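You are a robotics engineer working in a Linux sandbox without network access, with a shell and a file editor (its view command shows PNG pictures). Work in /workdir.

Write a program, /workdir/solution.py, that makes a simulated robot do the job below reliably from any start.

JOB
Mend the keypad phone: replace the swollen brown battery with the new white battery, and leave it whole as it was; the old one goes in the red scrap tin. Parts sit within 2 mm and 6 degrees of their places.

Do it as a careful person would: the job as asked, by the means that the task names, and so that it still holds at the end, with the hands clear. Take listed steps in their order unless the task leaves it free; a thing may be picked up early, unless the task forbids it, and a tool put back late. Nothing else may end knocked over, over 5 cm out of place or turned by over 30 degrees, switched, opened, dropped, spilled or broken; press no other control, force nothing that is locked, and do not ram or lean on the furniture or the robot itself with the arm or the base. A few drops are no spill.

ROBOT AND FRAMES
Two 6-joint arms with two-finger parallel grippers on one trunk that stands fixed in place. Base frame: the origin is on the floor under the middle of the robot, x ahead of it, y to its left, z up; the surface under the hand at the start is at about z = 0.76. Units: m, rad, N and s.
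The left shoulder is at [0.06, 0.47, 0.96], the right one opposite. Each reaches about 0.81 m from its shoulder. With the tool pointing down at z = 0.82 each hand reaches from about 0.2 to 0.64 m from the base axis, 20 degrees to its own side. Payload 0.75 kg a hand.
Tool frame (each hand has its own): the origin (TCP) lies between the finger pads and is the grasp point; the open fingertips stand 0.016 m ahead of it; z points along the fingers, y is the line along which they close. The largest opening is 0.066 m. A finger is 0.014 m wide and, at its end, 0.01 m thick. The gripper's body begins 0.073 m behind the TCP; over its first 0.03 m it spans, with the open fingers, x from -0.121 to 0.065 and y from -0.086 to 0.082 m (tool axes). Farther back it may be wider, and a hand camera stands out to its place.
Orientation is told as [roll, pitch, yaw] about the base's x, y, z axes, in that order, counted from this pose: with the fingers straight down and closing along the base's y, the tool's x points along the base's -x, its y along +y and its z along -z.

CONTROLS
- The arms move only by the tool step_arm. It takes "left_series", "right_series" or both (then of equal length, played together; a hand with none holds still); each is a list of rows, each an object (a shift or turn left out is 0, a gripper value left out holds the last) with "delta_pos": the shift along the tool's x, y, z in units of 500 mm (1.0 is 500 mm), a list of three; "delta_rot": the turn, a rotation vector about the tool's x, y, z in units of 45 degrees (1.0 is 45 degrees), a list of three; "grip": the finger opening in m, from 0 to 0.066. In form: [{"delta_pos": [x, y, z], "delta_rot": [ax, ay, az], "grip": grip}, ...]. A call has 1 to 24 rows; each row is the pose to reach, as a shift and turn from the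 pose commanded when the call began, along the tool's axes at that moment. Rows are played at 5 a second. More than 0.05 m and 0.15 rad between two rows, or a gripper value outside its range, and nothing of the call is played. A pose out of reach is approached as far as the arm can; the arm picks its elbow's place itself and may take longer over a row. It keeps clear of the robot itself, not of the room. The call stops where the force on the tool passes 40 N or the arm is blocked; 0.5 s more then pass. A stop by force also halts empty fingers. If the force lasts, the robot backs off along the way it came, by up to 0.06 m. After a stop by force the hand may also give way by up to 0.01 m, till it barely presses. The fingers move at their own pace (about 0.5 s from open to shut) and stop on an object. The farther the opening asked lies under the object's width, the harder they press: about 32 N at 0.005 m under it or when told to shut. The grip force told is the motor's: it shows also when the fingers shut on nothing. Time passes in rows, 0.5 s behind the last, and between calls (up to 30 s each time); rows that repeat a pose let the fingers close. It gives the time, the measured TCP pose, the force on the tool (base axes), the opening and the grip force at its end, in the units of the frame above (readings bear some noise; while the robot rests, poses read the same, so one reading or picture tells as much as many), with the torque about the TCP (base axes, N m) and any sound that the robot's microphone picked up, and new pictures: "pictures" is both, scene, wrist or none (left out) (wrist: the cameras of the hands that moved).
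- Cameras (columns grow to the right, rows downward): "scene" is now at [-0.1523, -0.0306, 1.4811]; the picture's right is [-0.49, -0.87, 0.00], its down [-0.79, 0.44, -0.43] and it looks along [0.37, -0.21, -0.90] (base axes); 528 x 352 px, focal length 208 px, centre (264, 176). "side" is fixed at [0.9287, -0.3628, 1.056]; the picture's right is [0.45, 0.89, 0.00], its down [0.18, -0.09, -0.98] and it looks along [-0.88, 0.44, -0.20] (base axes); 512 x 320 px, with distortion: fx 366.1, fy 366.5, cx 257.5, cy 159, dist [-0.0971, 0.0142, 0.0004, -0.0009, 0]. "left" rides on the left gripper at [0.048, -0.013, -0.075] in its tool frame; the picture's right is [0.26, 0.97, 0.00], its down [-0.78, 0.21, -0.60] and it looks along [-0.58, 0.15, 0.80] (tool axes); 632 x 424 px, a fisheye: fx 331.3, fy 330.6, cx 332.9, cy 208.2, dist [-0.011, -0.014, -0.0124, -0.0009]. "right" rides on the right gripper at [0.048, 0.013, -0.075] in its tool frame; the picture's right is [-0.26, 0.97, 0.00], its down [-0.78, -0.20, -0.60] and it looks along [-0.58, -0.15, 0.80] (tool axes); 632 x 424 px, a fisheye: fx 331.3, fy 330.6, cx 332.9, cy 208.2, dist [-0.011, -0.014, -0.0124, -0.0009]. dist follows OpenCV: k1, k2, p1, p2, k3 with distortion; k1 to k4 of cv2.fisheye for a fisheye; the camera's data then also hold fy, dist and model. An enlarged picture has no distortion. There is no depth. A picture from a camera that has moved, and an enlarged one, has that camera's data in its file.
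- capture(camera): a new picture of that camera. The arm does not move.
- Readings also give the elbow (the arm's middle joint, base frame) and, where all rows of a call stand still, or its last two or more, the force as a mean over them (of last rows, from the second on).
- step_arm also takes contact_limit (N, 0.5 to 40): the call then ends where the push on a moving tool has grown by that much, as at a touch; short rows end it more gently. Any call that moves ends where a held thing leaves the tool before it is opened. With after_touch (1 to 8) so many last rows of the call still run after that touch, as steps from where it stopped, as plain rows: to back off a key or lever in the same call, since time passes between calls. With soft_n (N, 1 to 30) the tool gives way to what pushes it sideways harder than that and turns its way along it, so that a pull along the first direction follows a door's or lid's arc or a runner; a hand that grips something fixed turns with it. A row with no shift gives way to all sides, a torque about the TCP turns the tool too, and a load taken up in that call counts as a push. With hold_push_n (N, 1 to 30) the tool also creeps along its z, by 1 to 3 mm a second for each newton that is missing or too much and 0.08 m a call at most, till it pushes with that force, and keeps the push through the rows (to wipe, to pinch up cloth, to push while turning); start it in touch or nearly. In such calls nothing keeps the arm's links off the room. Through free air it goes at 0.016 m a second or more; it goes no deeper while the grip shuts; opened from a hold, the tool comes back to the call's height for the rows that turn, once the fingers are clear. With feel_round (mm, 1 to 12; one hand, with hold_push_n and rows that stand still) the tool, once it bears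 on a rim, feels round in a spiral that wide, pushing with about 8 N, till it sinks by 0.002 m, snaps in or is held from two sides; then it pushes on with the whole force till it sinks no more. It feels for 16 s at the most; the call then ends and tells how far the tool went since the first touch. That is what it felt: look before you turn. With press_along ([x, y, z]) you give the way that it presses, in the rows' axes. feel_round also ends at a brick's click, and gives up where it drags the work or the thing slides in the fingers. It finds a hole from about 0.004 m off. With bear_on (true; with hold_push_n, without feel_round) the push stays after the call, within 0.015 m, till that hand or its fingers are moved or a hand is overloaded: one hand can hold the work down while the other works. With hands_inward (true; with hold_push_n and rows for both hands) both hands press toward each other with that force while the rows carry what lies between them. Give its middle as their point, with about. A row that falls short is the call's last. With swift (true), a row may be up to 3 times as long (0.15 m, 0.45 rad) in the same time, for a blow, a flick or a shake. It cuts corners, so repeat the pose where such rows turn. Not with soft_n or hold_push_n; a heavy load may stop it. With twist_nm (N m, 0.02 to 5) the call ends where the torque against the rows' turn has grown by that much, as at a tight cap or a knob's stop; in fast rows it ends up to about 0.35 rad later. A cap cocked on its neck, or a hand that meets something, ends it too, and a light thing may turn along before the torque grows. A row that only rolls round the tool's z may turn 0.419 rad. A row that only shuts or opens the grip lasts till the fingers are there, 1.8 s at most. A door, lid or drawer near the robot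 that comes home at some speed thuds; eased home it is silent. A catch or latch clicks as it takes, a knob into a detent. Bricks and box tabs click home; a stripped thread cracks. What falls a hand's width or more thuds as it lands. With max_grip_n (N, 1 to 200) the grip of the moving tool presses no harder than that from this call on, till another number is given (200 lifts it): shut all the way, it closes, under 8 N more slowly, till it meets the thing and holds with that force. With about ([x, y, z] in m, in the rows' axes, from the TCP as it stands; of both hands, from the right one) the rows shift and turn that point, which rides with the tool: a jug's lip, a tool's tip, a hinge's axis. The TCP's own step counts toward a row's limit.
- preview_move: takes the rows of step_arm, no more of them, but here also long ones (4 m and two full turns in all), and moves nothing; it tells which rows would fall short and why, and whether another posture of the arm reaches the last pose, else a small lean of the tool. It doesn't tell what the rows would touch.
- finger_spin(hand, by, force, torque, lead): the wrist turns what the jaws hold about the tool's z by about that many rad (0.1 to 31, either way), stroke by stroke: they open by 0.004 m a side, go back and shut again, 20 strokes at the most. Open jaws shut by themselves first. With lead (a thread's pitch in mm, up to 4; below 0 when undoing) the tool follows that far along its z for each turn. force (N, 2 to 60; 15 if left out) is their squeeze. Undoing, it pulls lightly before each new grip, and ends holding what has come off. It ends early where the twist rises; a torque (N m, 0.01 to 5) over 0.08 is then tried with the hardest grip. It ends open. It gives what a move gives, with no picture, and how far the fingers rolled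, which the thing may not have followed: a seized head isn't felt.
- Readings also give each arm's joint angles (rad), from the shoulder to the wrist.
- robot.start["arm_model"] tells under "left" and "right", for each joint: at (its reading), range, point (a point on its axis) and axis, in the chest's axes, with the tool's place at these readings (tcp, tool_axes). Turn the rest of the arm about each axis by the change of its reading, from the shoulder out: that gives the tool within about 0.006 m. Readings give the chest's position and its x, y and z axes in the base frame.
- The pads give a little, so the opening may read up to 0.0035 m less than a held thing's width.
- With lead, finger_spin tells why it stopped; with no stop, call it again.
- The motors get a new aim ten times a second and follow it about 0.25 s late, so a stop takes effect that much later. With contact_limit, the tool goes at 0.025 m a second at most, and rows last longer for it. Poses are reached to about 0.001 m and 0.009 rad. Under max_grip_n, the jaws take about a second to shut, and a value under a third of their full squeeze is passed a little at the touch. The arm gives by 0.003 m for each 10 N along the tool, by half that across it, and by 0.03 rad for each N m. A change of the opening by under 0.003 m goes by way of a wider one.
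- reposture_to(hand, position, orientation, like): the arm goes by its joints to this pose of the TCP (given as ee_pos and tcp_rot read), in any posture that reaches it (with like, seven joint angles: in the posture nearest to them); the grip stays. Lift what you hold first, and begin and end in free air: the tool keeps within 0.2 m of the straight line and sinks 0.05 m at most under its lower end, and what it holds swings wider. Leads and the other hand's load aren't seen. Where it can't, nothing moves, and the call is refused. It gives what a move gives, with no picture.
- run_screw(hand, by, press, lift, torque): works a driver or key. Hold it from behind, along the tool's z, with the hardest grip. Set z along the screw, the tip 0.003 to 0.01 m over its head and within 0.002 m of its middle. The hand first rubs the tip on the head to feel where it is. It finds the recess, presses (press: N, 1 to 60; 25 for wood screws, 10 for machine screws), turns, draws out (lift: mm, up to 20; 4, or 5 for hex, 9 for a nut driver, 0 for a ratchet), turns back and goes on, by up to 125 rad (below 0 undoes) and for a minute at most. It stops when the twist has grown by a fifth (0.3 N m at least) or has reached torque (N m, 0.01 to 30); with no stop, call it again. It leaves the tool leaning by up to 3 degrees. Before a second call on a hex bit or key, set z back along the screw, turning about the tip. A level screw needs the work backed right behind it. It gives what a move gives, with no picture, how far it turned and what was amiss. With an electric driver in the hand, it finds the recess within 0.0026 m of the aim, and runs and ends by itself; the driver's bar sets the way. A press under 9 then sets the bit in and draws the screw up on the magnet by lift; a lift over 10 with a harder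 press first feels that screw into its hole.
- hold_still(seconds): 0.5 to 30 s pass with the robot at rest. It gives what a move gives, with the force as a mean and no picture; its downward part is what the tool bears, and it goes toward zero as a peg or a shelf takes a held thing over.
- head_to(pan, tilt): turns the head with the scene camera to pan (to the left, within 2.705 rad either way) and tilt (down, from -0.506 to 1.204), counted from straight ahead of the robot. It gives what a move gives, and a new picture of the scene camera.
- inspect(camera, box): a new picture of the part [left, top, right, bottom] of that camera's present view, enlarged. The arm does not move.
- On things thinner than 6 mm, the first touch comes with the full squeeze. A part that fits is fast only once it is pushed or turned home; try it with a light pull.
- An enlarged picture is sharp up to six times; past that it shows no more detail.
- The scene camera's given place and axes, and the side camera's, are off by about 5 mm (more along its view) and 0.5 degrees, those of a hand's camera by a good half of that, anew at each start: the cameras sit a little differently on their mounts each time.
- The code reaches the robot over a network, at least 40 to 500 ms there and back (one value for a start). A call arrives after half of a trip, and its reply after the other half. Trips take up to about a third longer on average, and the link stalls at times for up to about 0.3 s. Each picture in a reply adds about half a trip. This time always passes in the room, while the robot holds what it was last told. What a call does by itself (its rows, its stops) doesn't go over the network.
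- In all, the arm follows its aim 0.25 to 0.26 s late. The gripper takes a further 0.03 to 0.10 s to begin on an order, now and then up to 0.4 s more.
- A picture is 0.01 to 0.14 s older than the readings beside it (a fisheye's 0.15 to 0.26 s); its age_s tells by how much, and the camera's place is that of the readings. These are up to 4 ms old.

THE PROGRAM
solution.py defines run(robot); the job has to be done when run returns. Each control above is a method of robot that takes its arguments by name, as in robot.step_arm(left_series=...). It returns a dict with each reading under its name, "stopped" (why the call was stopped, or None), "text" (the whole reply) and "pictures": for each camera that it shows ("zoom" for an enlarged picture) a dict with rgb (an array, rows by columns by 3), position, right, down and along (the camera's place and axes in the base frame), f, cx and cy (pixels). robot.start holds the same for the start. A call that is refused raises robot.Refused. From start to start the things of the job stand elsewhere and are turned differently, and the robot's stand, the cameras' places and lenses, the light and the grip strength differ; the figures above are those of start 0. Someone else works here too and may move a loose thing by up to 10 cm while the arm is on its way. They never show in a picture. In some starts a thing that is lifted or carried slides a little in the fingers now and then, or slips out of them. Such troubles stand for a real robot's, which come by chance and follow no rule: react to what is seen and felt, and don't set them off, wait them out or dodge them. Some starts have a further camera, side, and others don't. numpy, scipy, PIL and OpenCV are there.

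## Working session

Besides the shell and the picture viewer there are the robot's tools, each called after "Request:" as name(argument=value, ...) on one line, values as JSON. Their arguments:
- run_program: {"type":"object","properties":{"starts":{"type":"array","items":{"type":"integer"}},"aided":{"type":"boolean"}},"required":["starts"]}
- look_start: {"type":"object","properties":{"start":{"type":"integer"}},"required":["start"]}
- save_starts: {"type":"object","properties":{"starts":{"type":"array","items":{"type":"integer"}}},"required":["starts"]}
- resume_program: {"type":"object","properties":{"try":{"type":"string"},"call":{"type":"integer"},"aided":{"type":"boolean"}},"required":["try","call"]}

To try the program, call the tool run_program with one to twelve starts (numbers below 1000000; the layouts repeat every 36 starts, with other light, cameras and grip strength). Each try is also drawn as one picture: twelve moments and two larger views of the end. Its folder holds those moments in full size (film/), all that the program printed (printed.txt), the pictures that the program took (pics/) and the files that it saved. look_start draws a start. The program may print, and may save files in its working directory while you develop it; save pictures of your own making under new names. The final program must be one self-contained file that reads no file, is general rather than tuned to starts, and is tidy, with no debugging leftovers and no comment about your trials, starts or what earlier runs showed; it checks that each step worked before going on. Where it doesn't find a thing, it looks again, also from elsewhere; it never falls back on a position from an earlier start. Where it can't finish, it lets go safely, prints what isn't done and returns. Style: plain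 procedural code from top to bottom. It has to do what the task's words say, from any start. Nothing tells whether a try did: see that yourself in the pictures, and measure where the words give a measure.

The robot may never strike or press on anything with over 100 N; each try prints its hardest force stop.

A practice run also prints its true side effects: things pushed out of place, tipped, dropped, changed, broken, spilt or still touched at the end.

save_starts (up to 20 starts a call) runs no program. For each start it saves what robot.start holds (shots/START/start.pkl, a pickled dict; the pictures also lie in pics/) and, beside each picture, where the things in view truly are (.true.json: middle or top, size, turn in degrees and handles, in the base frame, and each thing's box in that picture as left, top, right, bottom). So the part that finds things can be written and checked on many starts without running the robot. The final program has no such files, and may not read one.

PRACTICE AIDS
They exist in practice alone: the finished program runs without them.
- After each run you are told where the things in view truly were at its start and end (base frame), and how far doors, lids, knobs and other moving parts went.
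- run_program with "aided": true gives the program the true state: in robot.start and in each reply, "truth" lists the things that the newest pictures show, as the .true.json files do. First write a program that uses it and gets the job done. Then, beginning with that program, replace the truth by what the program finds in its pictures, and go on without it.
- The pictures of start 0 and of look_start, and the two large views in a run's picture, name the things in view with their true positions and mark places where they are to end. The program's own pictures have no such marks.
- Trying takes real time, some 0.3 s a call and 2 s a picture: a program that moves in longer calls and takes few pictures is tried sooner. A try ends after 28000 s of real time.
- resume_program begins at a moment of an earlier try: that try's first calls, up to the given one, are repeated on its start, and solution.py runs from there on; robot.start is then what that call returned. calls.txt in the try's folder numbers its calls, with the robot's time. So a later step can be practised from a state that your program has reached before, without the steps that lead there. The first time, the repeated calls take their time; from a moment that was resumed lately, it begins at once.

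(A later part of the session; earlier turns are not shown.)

Request:
run_program(starts=[396,397,398,399,400,401,402,403,404,405,406,407])

```text
start 396: the program ran to its end; ended at 411 s after 175 calls; force stops 0; side effects: none; picture: runs/073_start396/film.png
truly, at the start (base frame, m): black keypad phone middle [0.432, -0.051, 0.768], turned -119.0 degrees; new white battery middle [0.302, -0.066, 0.763], turned 111.0 degrees; teal battery cover middle [0.415, -0.042, 0.772], turned -119.0 degrees; tin top [0.342, -0.183, 0.764], turned -106.0 degrees; battery rest middle [0.295, 0.046, 0.766], turned -96.0 degrees; red scrap tin middle [0.342, -0.183, 0.774], turned -106.0 degrees; charging board middle [0.55, -0.01, 0.763], turned -86.0 degrees; red opened phone middle [0.535, 0.32, 0.764], turned -90.0 degrees; power bank button middle [0.614, -0.145, 0.779], slid to -0.0 (shut 0.0, open 0.002); hot plate dial middle [0.685, 0.172, 0.788], turned to -50.0 degrees (shut -50.0, open 50.0); charger power button middle [0.677, -0.032, 0.785], slid to -0.0 (shut 0.0, open 0.002); cordless soldering iron middle [0.692, -0.215, 0.786], turned 0.0 degrees; soldering iron rest middle [0.674, -0.215, 0.774], turned 0.0 degrees
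truly, at the end (base frame, m): black keypad phone middle [0.435, -0.051, 0.768], turned -119.0 degrees; new white battery middle [0.418, -0.041, 0.77], turned -119.0 degrees; teal battery cover middle [0.418, -0.042, 0.772], turned -119.0 degrees; swollen brown battery middle [0.346, -0.181, 0.767], turned 163.0 degrees; tin top [0.344, -0.182, 0.764], turned -106.0 degrees; red scrap tin middle [0.344, -0.182, 0.774], turned -106.0 degrees; red opened phone middle [0.535, 0.32, 0.764], turned -90.0 degrees; battery rest middle [0.295, 0.046, 0.766], turned -96.0 degrees; power bank button middle [0.614, -0.145, 0.779], slid to -0.0 (shut 0.0, open 0.002); cordless soldering iron middle [0.692, -0.215, 0.786], turned 0.0 degrees; hot plate power button middle [0.693, 0.298, 0.791], slid to -0.0 (shut 0.0, open 0.002); gold back cover middle [0.68, 0.405, 0.763], turned -4.0 degrees
truly, parts that move: power bank button slides from 0 (shut) to 2 (open) mm: -0 at the start, -0 to -0 on the way, -0 at the end; hot plate dial turns from -50 (shut) to 50 (open) degrees: -50 at the start, -50 to -50 on the way, -50 at the end; charger power button slides from 0 (shut) to 2 (open) mm: -0 at the start, -0 to -0 on the way, -0 at the end; hot plate power button slides from 0 (shut) to 2 (open) mm: -0 at the start, -0 to -0 on the way, -0 at the end; charger lid turns from 0 (shut) to 105 (open) degrees: -0 at the start, -0 to -0 on the way, -0 at the end
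The phone is mended.

start 397: the program ran to its end; ended at 642 s after 260 calls; force stops 0; side effects: none; picture: runs/073_start397/film.png
truly, at the start (base frame, m): black keypad phone middle [0.436, 0.109, 0.768], turned -104.0 degrees; new white battery middle [0.313, -0.134, 0.763], turned 70.0 degrees; teal battery cover middle [0.418, 0.114, 0.772], turned -104.0 degrees; tin top [0.468, -0.162, 0.764], turned -121.0 degrees; red scrap tin middle [0.468, -0.162, 0.774], turned -121.0 degrees; battery rest middle [0.484, -0.001, 0.766], turned -107.0 degrees; charging board middle [0.6, -0.06, 0.763], turned -86.0 degrees; red opened phone middle [0.585, 0.27, 0.764], turned -90.0 degrees; power bank button middle [0.664, -0.195, 0.779], slid to -0.0 (shut 0.0, open 0.002); soldering iron power button middle [0.675, -0.265, 0.796], slid to -0.0 (shut 0.0, open 0.002)
truly, at the end (base frame, m): black keypad phone middle [0.437, 0.107, 0.768], turned -106.0 degrees; new white battery middle [0.418, 0.112, 0.77], turned -106.0 degrees; teal battery cover middle [0.419, 0.112, 0.772], turned -107.0 degrees; swollen brown battery middle [0.47, -0.16, 0.767], turned 149.0 degrees; tin top [0.469, -0.161, 0.764], turned -121.0 degrees; red scrap tin middle [0.469, -0.161, 0.774], turned -121.0 degrees; red opened phone middle [0.585, 0.27, 0.764], turned -90.0 degrees; soldering iron power button middle [0.675, -0.265, 0.796], slid to -0.0 (shut 0.0, open 0.002); power bank button middle [0.664, -0.195, 0.779], slid to -0.0 (shut 0.0, open 0.002)
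truly, parts that move: power bank button slides from 0 (shut) to 2 (open) mm: -0 at the start, -0 to -0 on the way, -0 at the end; soldering iron power button slides from 0 (shut) to 2 (open) mm: -0 at the start, -0 to -0 on the way, -0 at the end; hot plate dial turns from -50 (shut) to 50 (open) degrees: -50 at the start, -50 to -50 on the way, -50 at the end; hot plate power button slides from 0 (shut) to 2 (open) mm: -0 at the start, -0 to -0 on the way, -0 at the end; charger power button slides from 0 (shut) to 2 (open) mm: -0 at the start, -0 to -0 on the way, -0 at the end; charger lid turns from 0 (shut) to 105 (open) degrees: -0 at the start, -0 to -0 on the way, -0 at the end
The phone is mended.

start 398: the program ran to its end; ended at 505 s after 240 calls; force stops 0; side effects: none; picture: runs/073_start398/film.png
truly, at the start (base frame, m): black keypad phone middle [0.403, -0.037, 0.768], turned -81.0 degrees; new white battery middle [0.415, 0.163, 0.763], turned 50.0 degrees; teal battery cover middle [0.385, -0.04, 0.772], turned -81.0 degrees; tin top [0.338, -0.184, 0.764], turned -101.0 degrees; red scrap tin middle [0.338, -0.184, 0.774], turned -101.0 degrees; battery rest middle [0.31, 0.079, 0.766], turned -105.0 degrees; charging board middle [0.55, -0.01, 0.763], turned -86.0 degrees; power bank button middle [0.614, -0.145, 0.779], slid to -0.0 (shut 0.0, open 0.002); soldering iron power button middle [0.625, -0.215, 0.796], slid to -0.0 (shut 0.0, open 0.002); cordless soldering iron middle [0.693, -0.215, 0.786], turned 0.0 degrees; soldering iron rest middle [0.674, -0.215, 0.774], turned 0.0 degrees; wireless power bank middle [0.695, -0.12, 0.769], turned -90.0 degrees
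truly, at the end (base frame, m): black keypad phone middle [0.403, -0.038, 0.768], turned -83.0 degrees; new white battery middle [0.383, -0.041, 0.77], turned -83.0 degrees; teal battery cover middle [0.384, -0.041, 0.772], turned -82.0 degrees; swollen brown battery middle [0.339, -0.183, 0.767], turned -169.0 degrees; tin top [0.338, -0.184, 0.764], turned -101.0 degrees; red scrap tin middle [0.338, -0.184, 0.774], turned -101.0 degrees; red opened phone middle [0.535, 0.32, 0.764], turned -90.0 degrees; battery rest middle [0.31, 0.079, 0.766], turned -105.0 degrees; soldering iron power button middle [0.625, -0.215, 0.796], slid to -0.0 (shut 0.0, open 0.002); power bank button middle [0.614, -0.145, 0.779], slid to -0.0 (shut 0.0, open 0.002); cordless soldering iron middle [0.693, -0.215, 0.786], turned 0.0 degrees; hot plate power button middle [0.693, 0.298, 0.791], slid to -0.0 (shut 0.0, open 0.002); gold back cover middle [0.68, 0.405, 0.763], turned -4.0 degrees
truly, parts that move: power bank button slides from 0 (shut) to 2 (open) mm: -0 at the start, -0 to -0 on the way, -0 at the end; soldering iron power button slides from 0 (shut) to 2 (open) mm: -0 at the start, -0 to -0 on the way, -0 at the end; hot plate power button slides from 0 (shut) to 2 (open) mm: -0 at the start, -0 to -0 on the way, -0 at the end; charger power button slides from 0 (shut) to 2 (open) mm: -0 at the start, -0 to -0 on the way, -0 at the end; charger lid turns from 0 (shut) to 105 (open) degrees: -0 at the start, -0 to -0 on the way, -0 at the end; hot plate dial turns from -50 (shut) to 50 (open) degrees: -50 at the start, -50 to -50 on the way, -50 at the end
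The phone is mended.

start 399: the program ran to its end; ended at 495 s after 216 calls; force stops 0; side effects: none; picture: runs/073_start399/film.png
truly, at the start (base frame, m): black keypad phone middle [0.476, -0.069, 0.768], turned -125.0 degrees; new white battery middle [0.531, 0.109, 0.765], turned -51.0 degrees; teal battery cover middle [0.461, -0.058, 0.772], turned -125.0 degrees; tin top [0.384, -0.135, 0.764], turned 56.0 degrees; red scrap tin middle [0.384, -0.135, 0.774], turned 56.0 degrees; battery rest middle [0.557, 0.046, 0.766], turned -111.0 degrees; soldering iron power button middle [0.573, -0.382, 0.796], slid to -0.0 (shut 0.0, open 0.002)
truly, at the end (base frame, m): black keypad phone middle [0.479, -0.069, 0.768], turned -126.0 degrees; new white battery middle [0.463, -0.057, 0.77], turned -126.0 degrees; teal battery cover middle [0.464, -0.058, 0.772], turned -125.0 degrees; swollen brown battery middle [0.386, -0.13, 0.767], turned -57.0 degrees; tin top [0.386, -0.133, 0.764], turned 56.0 degrees; red scrap tin middle [0.386, -0.133, 0.774], turned 56.0 degrees; soldering iron power button middle [0.573, -0.382, 0.796], slid to -0.0 (shut 0.0, open 0.002); cordless soldering iron middle [0.621, -0.429, 0.786], turned -45.0 degrees; power bank button middle [0.615, -0.324, 0.779], slid to -0.0 (shut 0.0, open 0.002); soldering iron rest middle [0.607, -0.416, 0.774], turned -45.0 degrees; wireless power bank middle [0.69, -0.364, 0.769], turned -135.0 degrees
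truly, parts that move: soldering iron power button slides from 0 (shut) to 2 (open) mm: -0 at the start, -0 to -0 on the way, -0 at the end; power bank button slides from 0 (shut) to 2 (open) mm: -0 at the start, -0 to -0 on the way, -0 at the end; charger power button slides from 0 (shut) to 2 (open) mm: -0 at the start, -0 to -0 on the way, -0 at the end; charger lid turns from 0 (shut) to 105 (open) degrees: -0 at the start, -0 to -0 on the way, -0 at the end; hot plate dial turns from -50 (shut) to 50 (open) degrees: -50 at the start, -50 to -50 on the way, -50 at the end
The phone is mended.

start 400: the program ran to its end; ended at 516 s after 235 calls; force stops 0; side effects: none; picture: runs/073_start400/film.png
truly, at the start (base frame, m): black keypad phone middle [0.426, -0.034, 0.768], turned -89.0 degrees; new white battery middle [0.38, 0.137, 0.766], turned -16.0 degrees; teal battery cover middle [0.408, -0.035, 0.772], turned -89.0 degrees; tin top [0.393, -0.138, 0.764], turned -97.0 degrees; battery rest middle [0.438, 0.132, 0.766], turned -75.0 degrees; red scrap tin middle [0.393, -0.138, 0.774], turned -97.0 degrees; charging board middle [0.6, 0.04, 0.763], turned -86.0 degrees; soldering iron power button middle [0.675, -0.165, 0.796], slid to -0.0 (shut 0.0, open 0.002)
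truly, at the end (base frame, m): black keypad phone middle [0.428, -0.034, 0.768], turned -86.0 degrees; new white battery middle [0.408, -0.036, 0.77], turned -85.0 degrees; teal battery cover middle [0.41, -0.036, 0.772], turned -86.0 degrees; swollen brown battery middle [0.39, -0.141, 0.767], turned -7.0 degrees; tin top [0.389, -0.136, 0.764], turned -97.0 degrees; red scrap tin middle [0.389, -0.136, 0.774], turned -97.0 degrees; battery rest middle [0.438, 0.132, 0.766], turned -75.0 degrees; red opened phone middle [0.585, 0.37, 0.764], turned -90.0 degrees
truly, parts that move: soldering iron power button slides from 0 (shut) to 2 (open) mm: -0 at the start, -0 to -0 on the way, -0 at the end; power bank button slides from 0 (shut) to 2 (open) mm: -0 at the start, -0 to -0 on the way, -0 at the end; charger power button slides from 0 (shut) to 2 (open) mm: -0 at the start, -0 to -0 on the way, -0 at the end; charger lid turns from 0 (shut) to 105 (open) degrees: -0 at the start, -0 to -0 on the way, -0 at the end; hot plate dial turns from -50 (shut) to 50 (open) degrees: -50 at the start, -50 to -50 on the way, -50 at the end; hot plate power button slides from 0 (shut) to 2 (open) mm: -0 at the start, -0 to -0 on the way, -0 at the end
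The phone is mended.

start 401: the program ran to its end; ended at 481 s after 224 calls; force stops 0; side effects: none; picture: runs/073_start401/film.png
truly, at the start (base frame, m): black keypad phone middle [0.424, -0.063, 0.768], turned -96.0 degrees; new white battery middle [0.473, 0.147, 0.763], turned -133.0 degrees; teal battery cover middle [0.406, -0.061, 0.772], turned -96.0 degrees; tin top [0.477, -0.191, 0.764], turned -106.0 degrees; red scrap tin middle [0.477, -0.191, 0.774], turned -106.0 degrees; battery rest middle [0.551, -0.015, 0.766], turned -96.0 degrees; charging board middle [0.65, -0.01, 0.763], turned -86.0 degrees; soldering iron power button middle [0.725, -0.215, 0.796], slid to -0.0 (shut 0.0, open 0.002); power bank button middle [0.714, -0.145, 0.779], slid to -0.0 (shut 0.0, open 0.002); red opened phone middle [0.635, 0.32, 0.764], turned -90.0 degrees
truly, at the end (base frame, m): black keypad phone middle [0.422, -0.063, 0.768], turned -94.0 degrees; new white battery middle [0.401, -0.061, 0.77], turned -94.0 degrees; teal battery cover middle [0.403, -0.061, 0.772], turned -94.0 degrees; swollen brown battery middle [0.473, -0.187, 0.767], turned -16.0 degrees; tin top [0.474, -0.189, 0.764], turned -106.0 degrees; red scrap tin middle [0.474, -0.189, 0.774], turned -106.0 degrees; red opened phone middle [0.635, 0.32, 0.764], turned -90.0 degrees
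truly, parts that move: soldering iron power button slides from 0 (shut) to 2 (open) mm: -0 at the start, -0 to -0 on the way, -0 at the end; power bank button slides from 0 (shut) to 2 (open) mm: -0 at the start, -0 to -0 on the way, -0 at the end; charger lid turns from 0 (shut) to 105 (open) degrees: -0 at the start, -0 to -0 on the way, -0 at the end; hot plate dial turns from -50 (shut) to 50 (open) degrees: -50 at the start, -50 to -50 on the way, -50 at the end; charger power button slides from 0 (shut) to 2 (open) mm: -0 at the start, -0 to -0 on the way, -0 at the end; hot plate power button slides from 0 (shut) to 2 (open) mm: -0 at the start, -0 to -0 on the way, -0 at the end
Setback: the new battery is not where it was
The phone is mended.

start 402: the program ran to its end; ended at 457 s after 222 calls; force stops 0; side effects: none; picture: runs/073_start402/film.png
truly, at the start (base frame, m): black keypad phone middle [0.365, -0.085, 0.768], turned -86.0 degrees; new white battery middle [0.382, 0.06, 0.766], turned -96.0 degrees; teal battery cover middle [0.346, -0.087, 0.772], turned -86.0 degrees; tin top [0.357, -0.183, 0.764], turned -86.0 degrees; battery rest middle [0.333, 0.084, 0.766], turned -86.0 degrees; red scrap tin middle [0.357, -0.183, 0.774], turned -86.0 degrees; charging board middle [0.6, -0.01, 0.763], turned -86.0 degrees; red opened phone middle [0.585, 0.32, 0.764], turned -90.0 degrees; cordless soldering iron middle [0.742, -0.215, 0.786], turned 0.0 degrees; soldering iron rest middle [0.724, -0.215, 0.774], turned 0.0 degrees; hot plate dial middle [0.735, 0.172, 0.788], turned to -50.0 degrees (shut -50.0, open 50.0); charger power button middle [0.727, -0.032, 0.785], slid to -0.0 (shut 0.0, open 0.002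)
truly, at the end (base frame, m): black keypad phone middle [0.367, -0.083, 0.768], turned -86.0 degrees; new white battery middle [0.347, -0.084, 0.77], turned -86.0 degrees; teal battery cover middle [0.348, -0.084, 0.772], turned -86.0 degrees; swollen brown battery middle [0.352, -0.178, 0.767], turned 162.0 degrees; tin top [0.354, -0.18, 0.764], turned -86.0 degrees; red scrap tin middle [0.354, -0.18, 0.774], turned -86.0 degrees; battery rest middle [0.333, 0.084, 0.766], turned -86.0 degrees; red opened phone middle [0.585, 0.32, 0.764], turned -90.0 degrees
truly, parts that move: hot plate dial turns from -50 (shut) to 50 (open) degrees: -50 at the start, -50 to -50 on the way, -50 at the end; charger power button slides from 0 (shut) to 2 (open) mm: -0 at the start, -0 to -0 on the way, -0 at the end; power bank button slides from 0 (shut) to 2 (open) mm: -0 at the start, -0 to -0 on the way, -0 at the end; charger lid turns from 0 (shut) to 105 (open) degrees: -0 at the start, -0 to -0 on the way, -0 at the end; hot plate power button slides from 0 (shut) to 2 (open) mm: -0 at the start, -0 to -0 on the way, -0 at the end
The phone is mended.

start 403: the program ran to its end; ended at 371 s after 165 calls; force stops 0; side effects: none; picture: runs/073_start403/film.png
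truly, at the start (base frame, m): black keypad phone middle [0.409, 0.026, 0.768], turned -45.0 degrees; new white battery middle [0.433, 0.109, 0.767], turned 3.0 degrees; teal battery cover middle [0.396, 0.013, 0.772], turned -45.0 degrees; tin top [0.463, -0.116, 0.764], turned -86.0 degrees; battery rest middle [0.451, 0.151, 0.766], turned -76.0 degrees; red opened phone middle [0.585, 0.37, 0.764], turned -90.0 degrees; charging board middle [0.6, 0.04, 0.763], turned -86.0 degrees; red scrap tin middle [0.463, -0.116, 0.774], turned -86.0 degrees; hot plate dial middle [0.735, 0.222, 0.788], turned to -50.0 degrees (shut -50.0, open 50.0)
truly, at the end (base frame, m): black keypad phone middle [0.408, 0.024, 0.768], turned -45.0 degrees; new white battery middle [0.394, 0.01, 0.77], turned -45.0 degrees; teal battery cover middle [0.395, 0.011, 0.772], turned -45.0 degrees; swollen brown battery middle [0.464, -0.115, 0.767], turned 4.0 degrees; tin top [0.464, -0.116, 0.764], turned -86.0 degrees; battery rest middle [0.451, 0.152, 0.766], turned -77.0 degrees; red opened phone middle [0.585, 0.37, 0.764], turned -90.0 degrees; red scrap tin middle [0.464, -0.116, 0.774], turned -86.0 degrees
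truly, parts that move: hot plate dial turns from -50 (shut) to 50 (open) degrees: -50 at the start, -50 to -50 on the way, -50 at the end; power bank button slides from 0 (shut) to 2 (open) mm: -0 at the start, -0 to -0 on the way, -0 at the end; charger power button slides from 0 (shut) to 2 (open) mm: -0 at the start, -0 to -0 on the way, -0 at the end; soldering iron power button slides from 0 (shut) to 2 (open) mm: -0 at the start, -0 to -0 on the way, -0 at the end; charger lid turns from 0 (shut) to 105 (open) degrees: -0 at the start, -0 to -0 on the way, -0 at the end
The phone is mended.

start 404: the program ran to its end; ended at 569 s after 244 calls; force stops 0; side effects: none; picture: runs/073_start404/film.png
truly, at the start (base frame, m): black keypad phone middle [0.35, -0.011, 0.768], turned -118.0 degrees; new white battery middle [0.491, 0.028, 0.763], turned -53.0 degrees; teal battery cover middle [0.333, -0.003, 0.772], turned -118.0 degrees; tin top [0.395, -0.135, 0.764], turned -100.0 degrees; battery rest middle [0.431, 0.143, 0.766], turned -61.0 degrees; red scrap tin middle [0.395, -0.135, 0.774], turned -100.0 degrees; charging board middle [0.6, 0.04, 0.763], turned -86.0 degrees; red opened phone middle [0.585, 0.37, 0.764], turned -90.0 degrees; hot plate dial middle [0.735, 0.222, 0.788], turned to -50.0 degrees (shut -50.0, open 50.0); charger power button middle [0.727, 0.018, 0.785], slid to -0.0 (shut 0.0, open 0.002); power bank button middle [0.664, -0.095, 0.779], slid to -0.0 (shut 0.0, open 0.002); battery charger middle [0.775, 0.05, 0.774], turned -90.0 degrees; charger lid middle [0.787, 0.051, 0.793], turned to -0.0 degrees (shut 0.0, open 105.0); hot plate power button middle [0.743, 0.348, 0.791], slid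 to -0.0 (shut 0.0, open 0.002); cordless soldering iron middle [0.743, -0.165, 0.786], turned 0.0 degrees
truly, at the end (base frame, m): black keypad phone middle [0.355, -0.013, 0.768], turned -114.0 degrees; new white battery middle [0.336, -0.005, 0.77], turned -114.0 degrees; teal battery cover middle [0.338, -0.005, 0.772], turned -114.0 degrees; swollen brown battery middle [0.398, -0.128, 0.767], turned 170.0 degrees; tin top [0.4, -0.133, 0.764], turned -100.0 degrees; red scrap tin middle [0.4, -0.133, 0.774], turned -100.0 degrees; battery rest middle [0.431, 0.143, 0.766], turned -61.0 degrees; red opened phone middle [0.585, 0.37, 0.764], turned -90.0 degrees
truly, parts that move: hot plate dial turns from -50 (shut) to 50 (open) degrees: -50 at the start, -50 to -50 on the way, -50 at the end; charger power button slides from 0 (shut) to 2 (open) mm: -0 at the start, -0 to -0 on the way, -0 at the end; power bank button slides from 0 (shut) to 2 (open) mm: -0 at the start, -0 to -0 on the way, -0 at the end; charger lid turns from 0 (shut) to 105 (open) degrees: -0 at the start, -0 to -0 on the way, -0 at the end; hot plate power button slides from 0 (shut) to 2 (open) mm: -0 at the start, -0 to -0 on the way, -0 at the end
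The phone is mended.

start 405: the program ran to its end; ended at 372 s after 166 calls; force stops 0; side effects: none; picture: runs/073_start405/film.png
truly, at the start (base frame, m): black keypad phone middle [0.393, -0.058, 0.768], turned -101.0 degrees; new white battery middle [0.433, 0.087, 0.766], turned -147.0 degrees; teal battery cover middle [0.375, -0.055, 0.772], turned -101.0 degrees; tin top [0.327, -0.176, 0.764], turned -77.0 degrees; battery rest middle [0.395, 0.058, 0.766], turned -62.0 degrees; red scrap tin middle [0.327, -0.176, 0.774], turned -77.0 degrees; charging board middle [0.55, -0.01, 0.763], turned -86.0 degrees; power bank button middle [0.614, -0.145, 0.779], slid to -0.0 (shut 0.0, open 0.002); red opened phone middle [0.535, 0.32, 0.764], turned -90.0 degrees; charger power button middle [0.677, -0.032, 0.785], slid to -0.0 (shut 0.0, open 0.002); hot plate dial middle [0.685, 0.172, 0.788], turned to -50.0 degrees (shut -50.0, open 50.0); soldering iron power button middle [0.625, -0.215, 0.796], slid to -0.0 (shut 0.0, open 0.002); battery charger middle [0.725, 0.0, 0.774], turned -90.0 degrees; charger lid middle [0.737, 0.001, 0.793], turned to -0.0 degrees (shut 0.0, open 105.0); wireless power bank middle [0.695, -0.12, 0.769], turned -90.0 degrees
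truly, at the end (base frame, m): black keypad phone middle [0.393, -0.055, 0.768], turned -102.0 degrees; new white battery middle [0.373, -0.051, 0.77], turned -102.0 degrees; teal battery cover middle [0.375, -0.051, 0.772], turned -102.0 degrees; swollen brown battery middle [0.326, -0.172, 0.767], turned 171.0 degrees; tin top [0.326, -0.175, 0.764], turned -77.0 degrees; red scrap tin middle [0.326, -0.175, 0.774], turned -77.0 degrees; red opened phone middle [0.535, 0.32, 0.764], turned -90.0 degrees; battery rest middle [0.395, 0.058, 0.766], turned -62.0 degrees; soldering iron power button middle [0.625, -0.215, 0.796], slid to -0.0 (shut 0.0, open 0.002); power bank button middle [0.614, -0.145, 0.779], slid to -0.0 (shut 0.0, open 0.002); cordless soldering iron middle [0.692, -0.215, 0.786], turned 0.0 degrees; hot plate power button middle [0.693, 0.298, 0.791], slid to -0.0 (shut 0.0, open 0.002); gold back cover middle [0.68, 0.405, 0.763], turned -4.0 degrees
truly, parts that move: power bank button slides from 0 (shut) to 2 (open) mm: -0 at the start, -0 to -0 on the way, -0 at the end; charger power button slides from 0 (shut) to 2 (open) mm: -0 at the start, -0 to -0 on the way, -0 at the end; hot plate dial turns from -50 (shut) to 50 (open) degrees: -50 at the start, -50 to -50 on the way, -50 at the end; soldering iron power button slides from 0 (shut) to 2 (open) mm: -0 at the start, -0 to -0 on the way, -0 at the end; charger lid turns from 0 (shut) to 105 (open) degrees: -0 at the start, -0 to -0 on the way, -0 at the end; hot plate power button slides from 0 (shut) to 2 (open) mm: -0 at the start, -0 to -0 on the way, -0 at the end
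Setback: the new battery is not where it was
The phone is mended.

start 406: the program ran to its end; ended at 455 s after 213 calls; force stops 0; side effects: none; picture: runs/073_start406/film.png
truly, at the start (base frame, m): black keypad phone middle [0.341, -0.015, 0.768], turned -70.0 degrees; new white battery middle [0.287, 0.116, 0.763], turned 162.0 degrees; teal battery cover middle [0.324, -0.022, 0.772], turned -70.0 degrees; tin top [0.458, -0.148, 0.764], turned -97.0 degrees; battery rest middle [0.484, 0.06, 0.766], turned -67.0 degrees; red scrap tin middle [0.458, -0.148, 0.774], turned -97.0 degrees; charging board middle [0.6, 0.04, 0.763], turned -86.0 degrees; red opened phone middle [0.585, 0.37, 0.764], turned -90.0 degrees; hot plate dial middle [0.735, 0.222, 0.788], turned to -50.0 degrees (shut -50.0, open 50.0); charger power button middle [0.727, 0.018, 0.785], slid to -0.0 (shut 0.0, open 0.002); power bank button middle [0.664, -0.095, 0.779], slid to -0.0 (shut 0.0, open 0.002); soldering iron power button middle [0.675, -0.165, 0.796], slid to -0.0 (shut 0.0, open 0.002); battery charger middle [0.775, 0.05, 0.774], turned -90.0 degrees; charger lid middle [0.787, 0.051, 0.793], turned to -0.0 degrees (shut 0.0, open 105.0); hot plate power button middle [0.743, 0.348, 0.791], slid to -0.0 (shut 0.0, open 0.002); wireless power bank middle [0.745, -0.07, 0.769], turned -90.0 degrees
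truly, at the end (base frame, m): black keypad phone middle [0.338, -0.009, 0.768], turned -74.0 degrees; new white battery middle [0.319, -0.014, 0.77], turned -74.0 degrees; teal battery cover middle [0.32, -0.014, 0.772], turned -74.0 degrees; swollen brown battery middle [0.459, -0.143, 0.767], turned -164.0 degrees; tin top [0.458, -0.147, 0.764], turned -97.0 degrees; red scrap tin middle [0.458, -0.147, 0.774], turned -97.0 degrees; red opened phone middle [0.585, 0.37, 0.764], turned -90.0 degrees; battery rest middle [0.484, 0.06, 0.766], turned -67.0 degrees
truly, parts that move: hot plate dial turns from -50 (shut) to 50 (open) degrees: -50 at the start, -50 to -50 on the way, -50 at the end; charger power button slides from 0 (shut) to 2 (open) mm: -0 at the start, -0 to -0 on the way, -0 at the end; power bank button slides from 0 (shut) to 2 (open) mm: -0 at the start, -0 to -0 on the way, -0 at the end; soldering iron power button slides from 0 (shut) to 2 (open) mm: -0 at the start, -0 to -0 on the way, -0 at the end; charger lid turns from 0 (shut) to 105 (open) degrees: -0 at the start, -0 to -0 on the way, -0 at the end; hot plate power button slides from 0 (shut) to 2 (open) mm: -0 at the start, -0 to -0 on the way, -0 at the end
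The phone is mended.

start 407: the program ran to its end; ended at 493 s after 228 calls; force stops 0; side effects: none; picture: runs/073_start407/film.png
truly, at the start (base frame, m): black keypad phone middle [0.407, -0.015, 0.768], turned -91.0 degrees; new white battery middle [0.422, 0.146, 0.765], turned 54.0 degrees; teal battery cover middle [0.388, -0.015, 0.772], turned -91.0 degrees; tin top [0.349, -0.126, 0.764], turned -112.0 degrees; red scrap tin middle [0.349, -0.126, 0.774], turned -112.0 degrees; battery rest middle [0.448, 0.098, 0.766], turned -66.0 degrees; charging board middle [0.6, 0.04, 0.763], turned -86.0 degrees; power bank button middle [0.664, -0.095, 0.779], slid to -0.0 (shut 0.0, open 0.002)
truly, at the end (base frame, m): black keypad phone middle [0.405, -0.009, 0.768], turned -87.0 degrees; new white battery middle [0.385, -0.01, 0.77], turned -87.0 degrees; teal battery cover middle [0.386, -0.011, 0.772], turned -86.0 degrees; swollen brown battery middle [0.354, -0.128, 0.767], turned -44.0 degrees; tin top [0.354, -0.127, 0.764], turned -112.0 degrees; red scrap tin middle [0.354, -0.127, 0.774], turned -112.0 degrees; red opened phone middle [0.585, 0.37, 0.764], turned -90.0 degrees; battery rest middle [0.448, 0.098, 0.766], turned -66.0 degrees
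truly, parts that move: power bank button slides from 0 (shut) to 2 (open) mm: -0 at the start, -0 to -0 on the way, -0 at the end; charger power button slides from 0 (shut) to 2 (open) mm: -0 at the start, -0 to -0 on the way, -0 at the end; charger lid turns from 0 (shut) to 105 (open) degrees: -0 at the start, -0 to -0 on the way, -0 at the end; hot plate dial turns from -50 (shut) to 50 (open) degrees: -50 at the start, -50 to -50 on the way, -50 at the end; soldering iron power button slides from 0 (shut) to 2 (open) mm: -0 at the start, -0 to -0 on the way, -0 at the end; hot plate power button slides from 0 (shut) to 2 (open) mm: -0 at the start, -0 to -0 on the way, -0 at the end
The phone is mended.
```

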